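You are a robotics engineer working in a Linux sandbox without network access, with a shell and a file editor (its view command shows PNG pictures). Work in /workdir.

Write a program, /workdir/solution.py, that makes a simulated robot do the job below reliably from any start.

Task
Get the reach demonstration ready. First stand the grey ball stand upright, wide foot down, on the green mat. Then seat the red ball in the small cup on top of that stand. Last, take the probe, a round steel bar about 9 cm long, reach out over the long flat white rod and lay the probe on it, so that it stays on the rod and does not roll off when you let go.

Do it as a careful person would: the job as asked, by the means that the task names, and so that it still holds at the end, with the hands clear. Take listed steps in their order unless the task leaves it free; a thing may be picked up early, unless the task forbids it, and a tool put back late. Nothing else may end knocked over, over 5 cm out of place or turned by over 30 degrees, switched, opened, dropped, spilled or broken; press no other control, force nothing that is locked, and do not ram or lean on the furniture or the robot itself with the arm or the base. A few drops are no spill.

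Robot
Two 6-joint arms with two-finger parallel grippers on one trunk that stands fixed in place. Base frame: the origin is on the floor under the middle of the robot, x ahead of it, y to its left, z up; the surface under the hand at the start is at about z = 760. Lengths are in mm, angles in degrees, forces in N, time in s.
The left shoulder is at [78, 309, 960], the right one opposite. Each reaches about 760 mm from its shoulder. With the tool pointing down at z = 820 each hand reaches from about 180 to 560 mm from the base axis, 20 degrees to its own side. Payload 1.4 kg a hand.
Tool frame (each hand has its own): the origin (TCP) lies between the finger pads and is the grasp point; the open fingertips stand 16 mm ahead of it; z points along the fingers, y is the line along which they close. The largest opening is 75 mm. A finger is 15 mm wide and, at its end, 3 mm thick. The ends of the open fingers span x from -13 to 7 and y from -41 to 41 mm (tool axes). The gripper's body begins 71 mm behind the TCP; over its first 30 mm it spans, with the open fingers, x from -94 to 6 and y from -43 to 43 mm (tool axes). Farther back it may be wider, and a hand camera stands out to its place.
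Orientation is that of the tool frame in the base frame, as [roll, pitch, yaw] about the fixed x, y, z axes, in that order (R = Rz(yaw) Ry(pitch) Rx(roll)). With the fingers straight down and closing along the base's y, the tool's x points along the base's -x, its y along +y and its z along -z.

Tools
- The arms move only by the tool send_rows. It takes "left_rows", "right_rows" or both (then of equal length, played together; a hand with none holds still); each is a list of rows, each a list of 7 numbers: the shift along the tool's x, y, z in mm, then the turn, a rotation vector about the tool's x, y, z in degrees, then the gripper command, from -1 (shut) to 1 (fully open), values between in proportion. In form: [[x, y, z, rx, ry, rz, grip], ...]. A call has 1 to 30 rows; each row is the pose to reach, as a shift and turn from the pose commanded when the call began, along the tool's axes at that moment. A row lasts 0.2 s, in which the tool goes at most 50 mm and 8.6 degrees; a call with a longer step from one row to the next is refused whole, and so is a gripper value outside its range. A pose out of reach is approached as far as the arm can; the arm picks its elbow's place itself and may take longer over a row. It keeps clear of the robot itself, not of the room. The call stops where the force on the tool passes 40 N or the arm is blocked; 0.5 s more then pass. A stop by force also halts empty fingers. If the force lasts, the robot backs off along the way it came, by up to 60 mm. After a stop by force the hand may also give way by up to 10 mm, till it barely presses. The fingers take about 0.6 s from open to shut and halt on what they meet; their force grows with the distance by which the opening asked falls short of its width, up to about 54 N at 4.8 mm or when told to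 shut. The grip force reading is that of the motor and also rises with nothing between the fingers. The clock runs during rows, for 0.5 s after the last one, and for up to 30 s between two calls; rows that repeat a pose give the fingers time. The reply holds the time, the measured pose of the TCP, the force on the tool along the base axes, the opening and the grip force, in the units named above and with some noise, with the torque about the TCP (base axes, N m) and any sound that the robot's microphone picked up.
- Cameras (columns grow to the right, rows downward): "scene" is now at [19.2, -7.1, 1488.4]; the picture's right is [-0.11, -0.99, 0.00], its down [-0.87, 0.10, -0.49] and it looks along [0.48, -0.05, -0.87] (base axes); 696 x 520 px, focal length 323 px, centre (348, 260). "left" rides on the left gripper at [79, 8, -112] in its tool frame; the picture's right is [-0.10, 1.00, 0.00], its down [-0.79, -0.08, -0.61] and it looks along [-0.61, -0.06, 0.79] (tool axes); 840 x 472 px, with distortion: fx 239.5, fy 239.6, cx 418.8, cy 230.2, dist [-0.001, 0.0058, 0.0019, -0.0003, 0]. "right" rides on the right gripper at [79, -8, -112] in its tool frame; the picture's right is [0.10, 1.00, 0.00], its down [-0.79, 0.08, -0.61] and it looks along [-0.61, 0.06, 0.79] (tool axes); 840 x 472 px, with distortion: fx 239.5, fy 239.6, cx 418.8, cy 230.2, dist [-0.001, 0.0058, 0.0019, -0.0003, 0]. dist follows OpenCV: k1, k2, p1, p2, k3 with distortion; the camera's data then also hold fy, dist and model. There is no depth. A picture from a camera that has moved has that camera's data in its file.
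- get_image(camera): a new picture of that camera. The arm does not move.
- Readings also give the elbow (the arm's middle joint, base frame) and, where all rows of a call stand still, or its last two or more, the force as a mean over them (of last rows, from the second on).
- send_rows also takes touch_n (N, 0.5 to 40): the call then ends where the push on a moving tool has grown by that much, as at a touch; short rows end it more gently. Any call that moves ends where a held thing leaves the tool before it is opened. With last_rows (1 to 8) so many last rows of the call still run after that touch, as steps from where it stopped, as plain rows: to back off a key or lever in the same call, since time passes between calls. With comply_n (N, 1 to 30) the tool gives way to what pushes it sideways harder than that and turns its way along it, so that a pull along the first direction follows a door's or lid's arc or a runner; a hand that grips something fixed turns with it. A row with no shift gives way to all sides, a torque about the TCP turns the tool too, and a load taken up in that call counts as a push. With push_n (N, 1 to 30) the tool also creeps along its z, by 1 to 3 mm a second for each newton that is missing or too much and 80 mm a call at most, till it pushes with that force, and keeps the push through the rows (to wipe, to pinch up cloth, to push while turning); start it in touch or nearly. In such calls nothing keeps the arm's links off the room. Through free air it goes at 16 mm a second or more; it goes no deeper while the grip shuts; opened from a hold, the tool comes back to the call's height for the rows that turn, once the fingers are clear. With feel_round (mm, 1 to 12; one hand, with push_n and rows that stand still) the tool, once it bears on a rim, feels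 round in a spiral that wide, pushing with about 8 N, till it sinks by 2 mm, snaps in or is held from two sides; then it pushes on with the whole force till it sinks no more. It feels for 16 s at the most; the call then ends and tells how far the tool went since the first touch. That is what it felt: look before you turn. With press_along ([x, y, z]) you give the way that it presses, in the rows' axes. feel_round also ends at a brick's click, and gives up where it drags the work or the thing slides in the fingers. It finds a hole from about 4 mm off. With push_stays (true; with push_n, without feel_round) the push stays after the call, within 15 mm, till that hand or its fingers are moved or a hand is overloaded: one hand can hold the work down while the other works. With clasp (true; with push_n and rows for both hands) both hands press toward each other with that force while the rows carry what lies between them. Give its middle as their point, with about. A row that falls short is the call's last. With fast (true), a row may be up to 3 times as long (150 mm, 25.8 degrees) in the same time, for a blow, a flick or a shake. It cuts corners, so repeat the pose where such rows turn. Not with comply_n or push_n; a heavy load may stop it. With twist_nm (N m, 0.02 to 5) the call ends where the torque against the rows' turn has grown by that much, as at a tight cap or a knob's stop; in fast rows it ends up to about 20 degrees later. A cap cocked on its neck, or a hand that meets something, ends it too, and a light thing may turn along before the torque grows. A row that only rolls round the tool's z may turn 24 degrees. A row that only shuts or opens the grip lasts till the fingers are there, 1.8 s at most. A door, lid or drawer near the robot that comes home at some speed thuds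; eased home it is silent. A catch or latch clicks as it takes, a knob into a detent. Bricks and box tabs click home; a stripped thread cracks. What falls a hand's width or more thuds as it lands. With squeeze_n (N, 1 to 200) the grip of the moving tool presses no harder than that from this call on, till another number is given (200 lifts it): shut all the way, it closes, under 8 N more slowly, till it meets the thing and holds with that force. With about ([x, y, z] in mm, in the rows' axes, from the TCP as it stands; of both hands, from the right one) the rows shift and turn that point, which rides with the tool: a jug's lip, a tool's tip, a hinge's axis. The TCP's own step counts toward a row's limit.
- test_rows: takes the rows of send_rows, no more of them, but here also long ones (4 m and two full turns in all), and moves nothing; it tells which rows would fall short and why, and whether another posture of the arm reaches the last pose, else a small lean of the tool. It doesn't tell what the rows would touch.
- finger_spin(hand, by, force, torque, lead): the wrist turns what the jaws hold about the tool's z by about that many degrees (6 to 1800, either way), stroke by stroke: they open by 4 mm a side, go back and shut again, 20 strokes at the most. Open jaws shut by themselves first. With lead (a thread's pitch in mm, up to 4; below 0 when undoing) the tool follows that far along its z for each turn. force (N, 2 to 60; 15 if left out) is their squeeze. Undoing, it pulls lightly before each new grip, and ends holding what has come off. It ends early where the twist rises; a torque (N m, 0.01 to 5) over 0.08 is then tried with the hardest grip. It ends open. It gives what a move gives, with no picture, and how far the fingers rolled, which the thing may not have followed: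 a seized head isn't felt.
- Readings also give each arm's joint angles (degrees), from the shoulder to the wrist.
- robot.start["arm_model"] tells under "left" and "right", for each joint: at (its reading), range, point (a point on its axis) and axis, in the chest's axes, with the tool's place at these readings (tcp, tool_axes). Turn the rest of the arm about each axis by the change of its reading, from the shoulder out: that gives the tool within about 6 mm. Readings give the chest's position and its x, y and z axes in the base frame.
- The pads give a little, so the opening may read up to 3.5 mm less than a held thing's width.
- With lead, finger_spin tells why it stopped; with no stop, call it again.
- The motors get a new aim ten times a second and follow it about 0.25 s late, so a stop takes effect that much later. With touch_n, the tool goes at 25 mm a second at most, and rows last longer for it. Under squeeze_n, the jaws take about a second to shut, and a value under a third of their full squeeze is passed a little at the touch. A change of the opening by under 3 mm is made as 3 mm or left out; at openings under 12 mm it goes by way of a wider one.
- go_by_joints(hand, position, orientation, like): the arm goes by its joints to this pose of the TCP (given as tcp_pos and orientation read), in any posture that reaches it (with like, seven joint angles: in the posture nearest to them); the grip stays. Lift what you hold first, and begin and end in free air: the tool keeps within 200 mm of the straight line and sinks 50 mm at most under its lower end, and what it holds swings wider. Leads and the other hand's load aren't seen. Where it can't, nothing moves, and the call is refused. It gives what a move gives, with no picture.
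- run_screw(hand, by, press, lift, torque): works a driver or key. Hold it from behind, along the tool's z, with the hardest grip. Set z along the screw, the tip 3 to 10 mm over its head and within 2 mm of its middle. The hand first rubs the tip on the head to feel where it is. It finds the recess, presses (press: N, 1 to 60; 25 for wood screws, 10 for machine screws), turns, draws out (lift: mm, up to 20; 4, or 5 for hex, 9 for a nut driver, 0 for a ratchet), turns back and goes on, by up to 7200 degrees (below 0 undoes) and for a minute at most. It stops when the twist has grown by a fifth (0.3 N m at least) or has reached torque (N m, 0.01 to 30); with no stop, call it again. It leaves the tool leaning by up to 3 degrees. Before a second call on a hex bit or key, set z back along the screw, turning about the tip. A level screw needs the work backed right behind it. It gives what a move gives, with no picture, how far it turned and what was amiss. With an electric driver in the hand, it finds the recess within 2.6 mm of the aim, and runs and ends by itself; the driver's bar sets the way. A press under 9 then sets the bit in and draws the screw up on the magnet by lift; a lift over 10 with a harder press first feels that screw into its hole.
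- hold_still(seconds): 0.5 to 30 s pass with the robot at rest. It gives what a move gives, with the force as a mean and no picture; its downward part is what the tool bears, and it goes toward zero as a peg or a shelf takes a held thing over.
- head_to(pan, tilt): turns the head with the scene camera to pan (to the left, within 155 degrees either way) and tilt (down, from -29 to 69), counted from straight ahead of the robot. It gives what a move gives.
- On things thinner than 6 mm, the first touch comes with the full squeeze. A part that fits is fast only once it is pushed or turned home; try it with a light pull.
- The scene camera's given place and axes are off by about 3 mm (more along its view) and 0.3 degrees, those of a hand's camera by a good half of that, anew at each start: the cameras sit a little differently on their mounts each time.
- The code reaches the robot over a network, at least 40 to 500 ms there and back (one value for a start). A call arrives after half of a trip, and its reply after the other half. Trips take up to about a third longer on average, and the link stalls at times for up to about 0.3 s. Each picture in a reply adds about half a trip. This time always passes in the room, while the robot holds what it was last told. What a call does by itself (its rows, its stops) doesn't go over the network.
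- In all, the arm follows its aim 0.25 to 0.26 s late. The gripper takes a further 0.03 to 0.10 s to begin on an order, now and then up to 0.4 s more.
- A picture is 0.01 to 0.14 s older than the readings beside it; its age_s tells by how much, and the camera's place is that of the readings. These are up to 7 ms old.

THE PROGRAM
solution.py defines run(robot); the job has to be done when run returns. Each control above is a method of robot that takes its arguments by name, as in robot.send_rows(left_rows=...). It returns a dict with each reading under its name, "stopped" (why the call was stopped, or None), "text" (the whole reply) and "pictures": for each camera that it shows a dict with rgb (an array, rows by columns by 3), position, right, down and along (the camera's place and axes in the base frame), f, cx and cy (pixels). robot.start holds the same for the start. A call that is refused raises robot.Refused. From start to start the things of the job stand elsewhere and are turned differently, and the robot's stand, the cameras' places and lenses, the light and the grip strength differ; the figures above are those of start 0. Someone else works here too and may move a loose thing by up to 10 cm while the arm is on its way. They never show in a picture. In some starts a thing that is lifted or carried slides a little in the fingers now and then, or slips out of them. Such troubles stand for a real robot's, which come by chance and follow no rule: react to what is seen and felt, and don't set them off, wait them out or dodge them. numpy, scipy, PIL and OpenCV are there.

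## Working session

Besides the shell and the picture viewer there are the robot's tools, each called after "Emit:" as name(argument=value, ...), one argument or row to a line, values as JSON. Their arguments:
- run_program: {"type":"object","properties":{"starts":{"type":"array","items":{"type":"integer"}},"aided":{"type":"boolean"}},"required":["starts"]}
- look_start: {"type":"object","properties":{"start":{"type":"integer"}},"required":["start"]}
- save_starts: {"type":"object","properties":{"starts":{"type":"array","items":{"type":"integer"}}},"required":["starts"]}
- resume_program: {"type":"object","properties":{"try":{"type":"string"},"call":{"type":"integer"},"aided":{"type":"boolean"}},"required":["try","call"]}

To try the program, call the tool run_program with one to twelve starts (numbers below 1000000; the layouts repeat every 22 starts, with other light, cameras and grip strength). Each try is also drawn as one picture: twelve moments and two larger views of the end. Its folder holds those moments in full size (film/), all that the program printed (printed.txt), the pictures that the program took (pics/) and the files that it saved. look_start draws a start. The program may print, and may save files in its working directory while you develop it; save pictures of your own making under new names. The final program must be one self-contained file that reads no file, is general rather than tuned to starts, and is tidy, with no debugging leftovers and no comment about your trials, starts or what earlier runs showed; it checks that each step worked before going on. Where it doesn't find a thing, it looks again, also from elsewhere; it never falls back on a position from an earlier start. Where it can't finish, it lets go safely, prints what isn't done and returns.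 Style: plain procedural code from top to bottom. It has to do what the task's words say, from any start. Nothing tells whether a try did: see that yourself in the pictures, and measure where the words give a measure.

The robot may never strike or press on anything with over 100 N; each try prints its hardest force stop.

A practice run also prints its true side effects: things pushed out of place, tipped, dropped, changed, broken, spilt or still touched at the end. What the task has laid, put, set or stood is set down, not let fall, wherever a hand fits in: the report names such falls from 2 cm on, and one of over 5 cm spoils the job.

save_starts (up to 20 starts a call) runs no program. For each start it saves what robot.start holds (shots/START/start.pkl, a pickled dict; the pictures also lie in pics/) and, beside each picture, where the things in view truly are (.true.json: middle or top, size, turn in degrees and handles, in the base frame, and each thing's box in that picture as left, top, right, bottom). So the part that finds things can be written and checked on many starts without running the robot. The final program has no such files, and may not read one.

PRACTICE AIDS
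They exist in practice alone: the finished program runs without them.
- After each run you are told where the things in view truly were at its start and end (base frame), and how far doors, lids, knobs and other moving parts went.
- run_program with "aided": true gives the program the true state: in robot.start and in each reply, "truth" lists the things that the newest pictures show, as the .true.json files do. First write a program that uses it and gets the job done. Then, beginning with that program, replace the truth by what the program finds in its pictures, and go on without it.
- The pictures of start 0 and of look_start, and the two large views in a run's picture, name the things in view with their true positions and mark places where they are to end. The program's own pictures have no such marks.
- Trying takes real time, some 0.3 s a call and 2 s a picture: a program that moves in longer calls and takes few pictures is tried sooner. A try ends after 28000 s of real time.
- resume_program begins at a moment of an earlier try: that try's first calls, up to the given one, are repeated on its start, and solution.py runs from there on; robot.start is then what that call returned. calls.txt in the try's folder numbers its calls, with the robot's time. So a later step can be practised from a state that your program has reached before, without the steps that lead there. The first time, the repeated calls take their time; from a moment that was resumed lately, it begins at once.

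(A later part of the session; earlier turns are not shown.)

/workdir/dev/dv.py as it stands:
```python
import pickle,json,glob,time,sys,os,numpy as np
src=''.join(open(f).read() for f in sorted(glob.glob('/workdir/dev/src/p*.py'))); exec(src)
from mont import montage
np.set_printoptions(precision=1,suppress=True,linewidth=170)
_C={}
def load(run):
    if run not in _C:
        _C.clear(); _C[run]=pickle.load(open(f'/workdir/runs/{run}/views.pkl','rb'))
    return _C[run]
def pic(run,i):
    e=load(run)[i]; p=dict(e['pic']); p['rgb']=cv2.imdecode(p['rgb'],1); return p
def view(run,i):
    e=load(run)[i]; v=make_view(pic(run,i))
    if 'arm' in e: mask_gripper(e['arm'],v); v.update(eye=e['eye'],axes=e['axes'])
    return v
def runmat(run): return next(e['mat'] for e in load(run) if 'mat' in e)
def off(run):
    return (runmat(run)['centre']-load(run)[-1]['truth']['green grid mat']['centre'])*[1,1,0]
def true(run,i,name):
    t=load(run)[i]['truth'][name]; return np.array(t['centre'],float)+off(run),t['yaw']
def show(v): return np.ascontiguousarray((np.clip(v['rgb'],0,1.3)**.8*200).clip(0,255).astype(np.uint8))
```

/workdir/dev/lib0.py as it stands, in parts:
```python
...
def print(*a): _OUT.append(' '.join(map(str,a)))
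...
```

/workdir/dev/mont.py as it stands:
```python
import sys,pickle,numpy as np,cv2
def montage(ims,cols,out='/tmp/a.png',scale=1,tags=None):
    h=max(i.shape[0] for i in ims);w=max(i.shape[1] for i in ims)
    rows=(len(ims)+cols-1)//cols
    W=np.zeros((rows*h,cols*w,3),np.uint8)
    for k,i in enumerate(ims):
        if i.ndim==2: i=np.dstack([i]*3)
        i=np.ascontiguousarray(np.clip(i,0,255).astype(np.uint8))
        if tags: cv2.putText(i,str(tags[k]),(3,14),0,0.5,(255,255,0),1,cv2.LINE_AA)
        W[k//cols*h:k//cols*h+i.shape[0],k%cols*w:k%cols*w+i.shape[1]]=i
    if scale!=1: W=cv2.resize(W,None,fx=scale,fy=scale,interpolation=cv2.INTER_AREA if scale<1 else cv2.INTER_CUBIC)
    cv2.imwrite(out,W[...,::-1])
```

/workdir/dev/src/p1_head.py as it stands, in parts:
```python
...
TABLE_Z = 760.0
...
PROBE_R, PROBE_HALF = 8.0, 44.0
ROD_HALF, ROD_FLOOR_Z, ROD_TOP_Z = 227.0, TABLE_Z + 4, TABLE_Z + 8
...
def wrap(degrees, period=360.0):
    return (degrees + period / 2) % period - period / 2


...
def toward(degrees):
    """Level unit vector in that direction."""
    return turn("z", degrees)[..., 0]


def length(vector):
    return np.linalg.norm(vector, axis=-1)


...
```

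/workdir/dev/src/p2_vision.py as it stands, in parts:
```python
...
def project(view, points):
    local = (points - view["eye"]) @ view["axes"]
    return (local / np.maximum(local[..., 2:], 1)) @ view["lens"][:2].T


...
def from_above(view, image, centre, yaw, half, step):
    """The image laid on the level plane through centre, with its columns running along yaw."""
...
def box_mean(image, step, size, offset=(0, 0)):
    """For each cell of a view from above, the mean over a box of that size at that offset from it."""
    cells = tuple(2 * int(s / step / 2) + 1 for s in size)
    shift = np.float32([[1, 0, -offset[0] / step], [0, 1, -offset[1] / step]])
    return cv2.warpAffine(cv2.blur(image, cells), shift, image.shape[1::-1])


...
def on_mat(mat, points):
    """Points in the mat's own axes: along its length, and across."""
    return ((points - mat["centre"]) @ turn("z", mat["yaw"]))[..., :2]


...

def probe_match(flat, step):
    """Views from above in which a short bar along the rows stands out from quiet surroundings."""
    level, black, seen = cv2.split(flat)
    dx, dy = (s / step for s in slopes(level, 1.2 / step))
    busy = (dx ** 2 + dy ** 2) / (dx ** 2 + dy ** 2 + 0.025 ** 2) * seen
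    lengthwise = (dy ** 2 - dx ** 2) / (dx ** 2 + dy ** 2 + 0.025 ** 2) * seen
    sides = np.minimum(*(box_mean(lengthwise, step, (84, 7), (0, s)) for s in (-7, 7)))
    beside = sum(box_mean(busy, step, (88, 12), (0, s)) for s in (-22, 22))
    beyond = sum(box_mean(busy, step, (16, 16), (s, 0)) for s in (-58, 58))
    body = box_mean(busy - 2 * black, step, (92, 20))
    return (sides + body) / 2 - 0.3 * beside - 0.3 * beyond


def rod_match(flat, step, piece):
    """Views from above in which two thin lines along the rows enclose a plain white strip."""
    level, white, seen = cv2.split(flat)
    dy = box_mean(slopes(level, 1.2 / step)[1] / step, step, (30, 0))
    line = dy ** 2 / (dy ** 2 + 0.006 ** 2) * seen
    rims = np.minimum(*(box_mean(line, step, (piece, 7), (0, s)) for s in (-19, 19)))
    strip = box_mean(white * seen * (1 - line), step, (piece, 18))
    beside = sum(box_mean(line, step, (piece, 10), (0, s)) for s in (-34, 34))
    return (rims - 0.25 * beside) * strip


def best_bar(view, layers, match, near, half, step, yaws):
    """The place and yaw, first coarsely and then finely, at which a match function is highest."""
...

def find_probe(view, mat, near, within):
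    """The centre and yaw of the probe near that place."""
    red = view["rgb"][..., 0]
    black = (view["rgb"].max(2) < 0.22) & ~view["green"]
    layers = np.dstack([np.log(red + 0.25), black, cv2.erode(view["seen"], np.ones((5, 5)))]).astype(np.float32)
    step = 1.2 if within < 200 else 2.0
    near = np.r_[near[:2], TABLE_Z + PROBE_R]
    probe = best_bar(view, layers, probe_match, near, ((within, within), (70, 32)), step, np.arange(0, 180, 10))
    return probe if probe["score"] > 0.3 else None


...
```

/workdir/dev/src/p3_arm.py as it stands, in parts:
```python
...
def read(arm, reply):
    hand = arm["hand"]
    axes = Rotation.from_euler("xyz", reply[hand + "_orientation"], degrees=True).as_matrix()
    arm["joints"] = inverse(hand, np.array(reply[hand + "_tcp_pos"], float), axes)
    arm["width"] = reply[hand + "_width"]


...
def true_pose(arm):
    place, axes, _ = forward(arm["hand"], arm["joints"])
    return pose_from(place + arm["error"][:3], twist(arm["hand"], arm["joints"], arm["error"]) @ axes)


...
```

View /tmp/a.png

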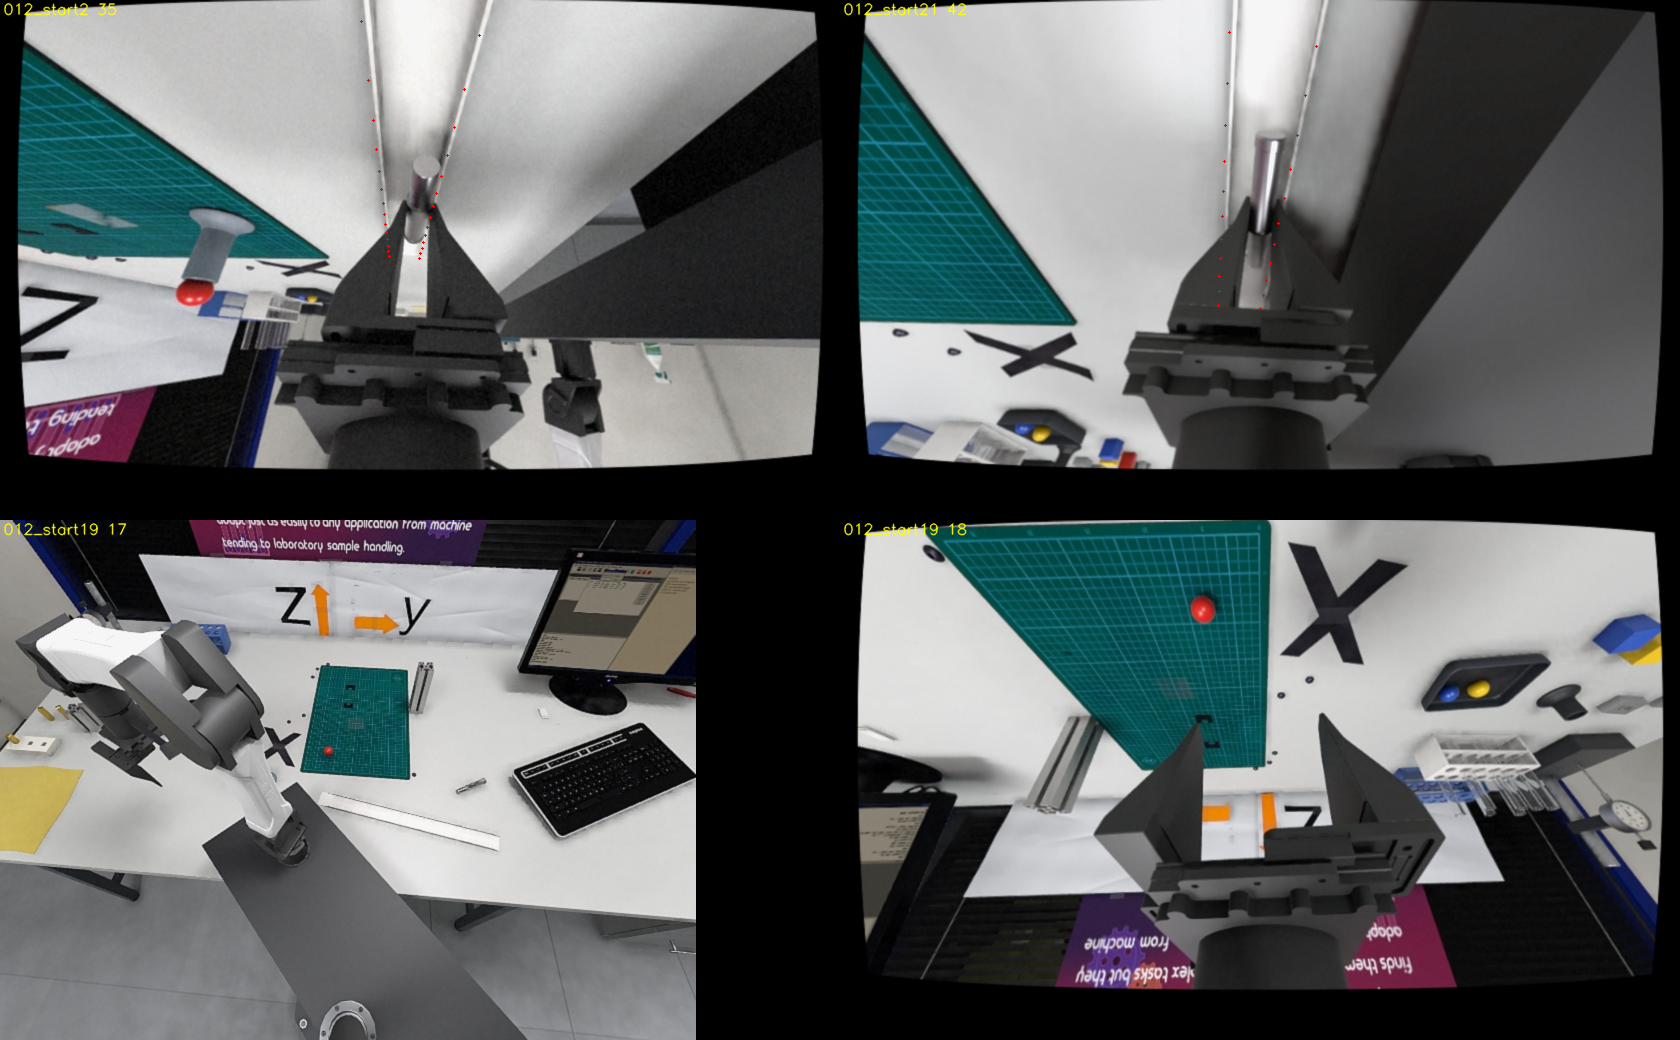

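```bash
cd /workdir/dev; cat > a12.py <<'E'
from dv import *
ims=[];tags=[]
for run,i in (('012_start2',35),('012_start21',42),('012_start3',36),('012_start3',46)):
    v=view(run,i); c,y=true(run,i,'white rod'); e=load(run)[i]; tcp=true_pose(e['arm']); print(tcp, e['arm']['error'], np.sqrt(np.diag(e['arm']['doubt'])))
    a=(tcp[:3]-c)@toward(y); p=np.r_[c[:2],768]+a*toward(y)
    flat,_=from_above(v,v['rgb'],p,y+180*(abs(wrap(y-tcp[3]))>90),(130,45),1/3)
    im=np.ascontiguousarray((flat.clip(0,1.3)**1.3*170).clip(0,255).astype(np.uint8))
    prof=np.log(flat[:,120:240].mean((1,2))+.05)
    for r in range(len(prof)): cv2.circle(im,(int(600+150*prof[r]),r),1,(255,255,0),-1)
    for b in (-20,20): cv2.line(im,(0,135+3*b),(60,135+3*b),(255,0,0))
    ims.append(im);tags.append(f'{run} {i}')
montage(ims,2,tags=tags)
E
python a12.py
```

```text
[303.2 -95.1 804.9  79.7  28.5   0.5] [-5.4 -1.6  1.4 -0.3 -0.1 -0.8  0.5] [0.8 0.6 0.7 0.7 0.3 0.3 0.7]
[221.5 102.5 793.7  85.5  -1.3  -0.6] [ 2.6  2.9 -4.3 -1.4 -0.6 -1.   1.1] [0.6 0.5 0.8 1.2 0.1 0.1 1.2]
[ 258.  -122.3  808.5   95.4    4.5    0.4] [ 3.4 -0.5  1.4 -0.2 -1.9 -1.2  0.4] [0.8 0.6 1.  0.6 0.1 0.1 0.6]
[ 258.7 -119.3  803.3   95.7    4.3    0. ] [ 3.  -0.4  1.8 -0.1 -1.9 -1.2  0.4] [0.9 0.6 1.  0.8 0.1 0.1 0.8]
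```

View /tmp/a.png

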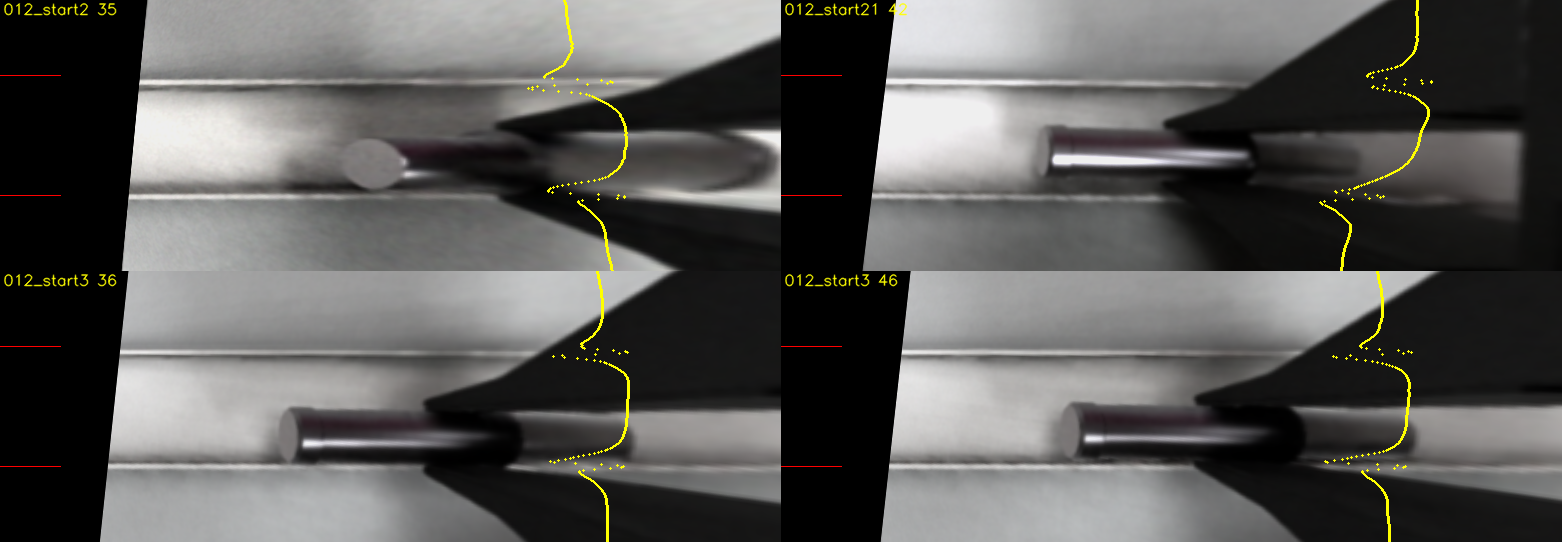

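```bash
cd /workdir/dev; cat > mkset.py <<'E'
from dv import *
S=[]
for run in sorted(os.path.basename(os.path.dirname(p)) for p in glob.glob('/workdir/runs/*/views.pkl')):
    L=load(run); mat=runmat(run); n=0; last=None
    for i,e in enumerate(L):
        if 'steel probe' not in e['truth'] or 'white rod' not in e['truth'] or 'green grid mat' not in L[-1]['truth']: continue
        c,y=true(run,i,'steel probe'); rc,ry=true(run,i,'white rod')
        if e['cam']=='scene' and i>1:
            if last is None or length(c-last)>5: S.append(('scene',run,i,c,y,mat)); last=c
        elif 'arm' in e:
            p=true_pose(e['arm']); w=e['arm']['width']
            if 30<w<45 and length(p[:3]-c)<110: S.append(('close',run,i,c,y,mat))
            if w<20 and abs(on_mat({'centre':rc,'yaw':ry},p[:3])[1])<25: S.append(('rod',run,i,rc,ry,mat))
pickle.dump(S,open('set.pkl','wb')); print({k:sum(s[0]==k for s in S) for k in ('scene','close','rod')})
E
python mkset.py
python - <<'E'
s=open('/workdir/dev/src/p2_vision.py').read()
old=s[s.index('def probe_match'):s.index('def rod_match')]
new='''def bends(level, step, blur):
    """Second derivatives of a view from above, along its rows and across them, per square mm."""
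    return [ndimage.gaussian_filter(level, blur / step, order=order) / step ** 2 for order in ((0, 2), (2, 0))]


def probe_match(flat, step):
    """Views from above in which a short bar along the rows stands out from quiet surroundings."""
    level, black, seen = cv2.split(flat)
    along, across = (cv2.GaussianBlur(bend ** 2, (0, 0), 1.5 / step) for bend in bends(level, step, max(1.2, 0.7 * step)))
    busy = (along + across) / (along + across + FAINT ** 2)
    lengthwise = across / (2 * along + across + FAINT ** 2)

    def mean(image, size, offset, unseen):
        return box_mean(image * seen + unseen * (1 - seen), step, size, offset)

    body = np.minimum(*(mean(lengthwise - 2 * black, (44, 16), (s, 0), 0.3) for s in (-23, 23)))
    whole = mean(busy, (92, 18), (0, 0), 0.3)
    beside = sum(mean(busy, (88, 8), (0, s), 0.2) for s in (-18, 18))
    beyond = sum(mean(busy, (10, 16), (s, 0), 0.2) for s in (-60, 60))
    return (body + whole) / 2 - 0.3 * beside - 0.25 * beyond


def rims_match(flat, step):
    """Views from above in which two thin bright ridges run along the rows, as far apart as the rod's rims."""
    level, _, seen = cv2.split(flat)
    ridge = np.tanh(-bends(level, step, 1.0)[1] / 0.05) * seen
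    left, right = (box_mean(ridge, step, (80, 0), (0, s)) for s in (-19, 19))
    return (np.minimum(left, right) + left + right) / 3


'''
s=s.replace(old,'FAINT=0.008\n'+new)
old=s[s.index('def find_probe'):]
new='''def bar_layers(view):
    """What bars are found in: the logarithm of the red, where the picture is black, and where it is seen."""
    black = (view["rgb"].max(2) < 0.22) & ~view["green"]
    return np.dstack([np.log(view["rgb"][..., 0] + 0.25), black, cv2.erode(view["seen"], np.ones((7, 7)))]).astype(np.float32)


def find_probe(view, mat, near, within):
    """The centre and yaw of the probe near that place."""
    step = 1.2 if within < 200 else 2.0
    near = np.r_[near[:2], TABLE_Z + PROBE_R]
    probe = best_bar(view, bar_layers(view), probe_match, near, ((within, within), (70, 32)), step, np.arange(0, 180, 10))
    return probe if probe["score"] > 0.0 else None


def find_rod(view, near):
    """The centre and yaw of the rod."""
    grey = view["rgb"].mean(2)
    layers = np.dstack([np.log(grey + 0.05), grey > 0.55, cv2.erode(view["seen"], np.ones((5, 5)))]).astype(np.float32)
    rod = best_bar(view, layers, rod_match, np.r_[near[:2], ROD_TOP_Z - 2], ((350, 350), (ROD_HALF, 45)), 2.5, np.arange(0, 180, 2))
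    return rod if rod["score"] > 0.2 else None


def find_rims(view, near, yaw):
    """The middle line of the rod, seen from close by, about that place and yaw."""
    rims = best_bar(view, bar_layers(view), rims_match, np.r_[near[:2], ROD_TOP_Z], ((1, 22), (45, 25)), 0.7, yaw + np.arange(-6, 7, 1.5))
    return rims if rims["score"] > 0.0 else None


'''
s=s.replace(old,new)
s=s.replace("def rod_match(flat, step, piece):","def rod_match(flat, step):")
s=s.replace("    level, white, seen = cv2.split(flat)\n","    level, white, seen = cv2.split(flat)\n    piece = 2 * ROD_HALF - 14\n")
open('/workdir/dev/src/p2_vision.py','w').write(s)
E
cat > t_probe.py <<'E'
import dv
from dv import *
S=pickle.load(open('set.pkl','rb')); kinds=sys.argv[1].split(',')
if len(sys.argv)>2: exec(sys.argv[2],dv.__dict__)
rng=np.random.default_rng(0); R={k:[] for k in kinds}
for kind,run,i,c,y,mat in S:
    if kind not in kinds: continue
    v=view(run,i); rel=lambda b:np.r_[on_mat({'centre':c,'yaw':y},b['centre']),wrap(b['yaw']-y,180),100*b['score']] if b else np.full(4,np.nan)
    if kind=='close': r=rel(find_probe(v,mat,c+rng.uniform(-6,6,3),30))
    elif kind=='rod':
        p=true_pose(load(run)[i]['arm']); r=rel(find_rims(v,p[:3]-35*toward(p[3]),y+rng.uniform(-2,2))); r[0]=0
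    else:
        mid=mat['centre']*[.75,.75,1]; t=best_bar(v,bar_layers(v),probe_match,c,((6,6),(70,32)),2.,y+np.array([-5,5.])); 
        a,b=np.round(project(v,c+np.outer([-44,44],toward(y)))).astype(int).tolist(); m=np.zeros(v['seen'].shape,np.uint8); cv2.line(m,a,b,1,12)
        v2=dict(v,rgb=np.where(m[...,None]>0,np.median(v['rgb'][cv2.dilate(m,np.ones((5,5)))>m],0),v['rgb']).astype(np.float32))
        f=find_probe(v2,mat,mid,400); r=np.r_[rel(t),100*f['score'],on_mat(mat,f['centre'])*np.sign(toward(mat['yaw'])@mat['centre'])]
    R[kind].append(r); 
    if kind=='scene' or not np.abs(r[:3]/[9,3,5]).max()<1: print(kind,run,i,r)
for k in R: a=np.array(R[k]); print(k,len(a),'mean',np.nanmean(a,0),'sd',np.nanstd(a,0),'min',np.nanmin(a,0),'max',np.nanmax(a,0))
E
python t_probe.py scene,close,rod
```

```text
{'scene': 13, 'close': 58, 'rod': 11}
scene 010_start1 8 [   1.6   -5.2   -3.    62.8   51.7 -452.5  381.8]
scene 011_start1 8 [   2.6   -4.3   -3.    64.7   53.  -451.2  380.6]
close 011_start1 25 [ 0.  -4.3 -5.  60.6]
close 011_start1 29 [-1.  -5.2 -5.  58.4]
close 011_start1 31 [ 2.8 -3.2  1.  45.4]
close 011_start1 33 [-2.2 -4.7 -7.  57.5]
close 011_start1 35 [ 1.9 -3.2  1.  46.1]
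scene 011_start17 13 [  -1.     0.1   -3.    54.2   51.4 -208.5  488.9]
scene 011_start2 6 [   3.8   -1.3   -1.    47.7   51.5 -500.7 -403.1]
scene 011_start5 7 [   1.2   -1.     1.    79.1   52.8 -369.7 -302.6]
scene 012_start19 15 [   0.6    5.1    1.    72.2   60.  -215.2  448.7]
scene 012_start2 20 [   3.8   -1.3   -1.    47.7   51.2 -500.6 -404.1]
close 012_start2 32 [ 5.7 -1.9  6.  50.3]
close 012_start2 33 [ 9.3 -3.1 10.  38.3]
close 012_start2 34 [15.8 -5.7 18.  16.2]
scene 012_start2 36 [   3.8   -1.3    1.    50.2   51.2 -500.6 -404.1]
close 012_start2 38 [ 5.8 -2.   7.  52.9]
close 012_start2 39 [ 22.2 -10.8  19.   19.2]
close 012_start2 43 [ 6.4 -1.4  5.  49.6]
close 012_start2 44 [ 19.9 -11.5  19.   18.5]
close 012_start2 48 [ 5.4 -1.8  5.  51.9]
close 012_start2 49 [ 20.5 -12.1  19.   19. ]
scene 012_start21 25 [  -0.3    4.     3.    62.4   53.1 -452.   332. ]
scene 012_start21 43 [  -1.4    4.8    1.    62.6   52.8 -452.   331.2]
close 012_start21 46 [ 10.5 -11.2  20.   19.3]
close 012_start21 51 [25.2 -2.  16.  24.4]
scene 012_start3 16 [  -0.2    1.     1.    68.6   46.7 -504.6  434.4]
scene 012_start3 37 [   0.2    1.    -1.    69.6   49.1 -504.4  435.4]
scene 012_start3 42 [  -0.     0.     1.    67.3   42.3 -504.5 -407.6]
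close 012_start3 45 [-4.8  0.5  5.  26.1]
scene 13 mean [   1.1    0.1   -0.2   62.2   51.3 -432.   100.9] sd [  1.8   3.    1.8   9.4   3.8 100.9 386.7] min [  -1.4   -5.2   -3.    47.7   42.3 -504.6 -407.6] max [   3.8    5.1    3.    79.1   60.  -208.5  488.9]
close 58 mean [ 3.4 -1.7  2.5 55.9] sd [ 6.3  3.1  6.2 18.8] min [ -6.6 -12.1  -7.   16.2] max [25.2  2.4 20.  83.3]
rod 11 mean [ 0.  -0.   0.  95.8] sd [0.  1.4 0.4 3. ] min [ 0.  -1.3 -0.5 90.3] max [ 0.   2.1  0.6 99.1]
```

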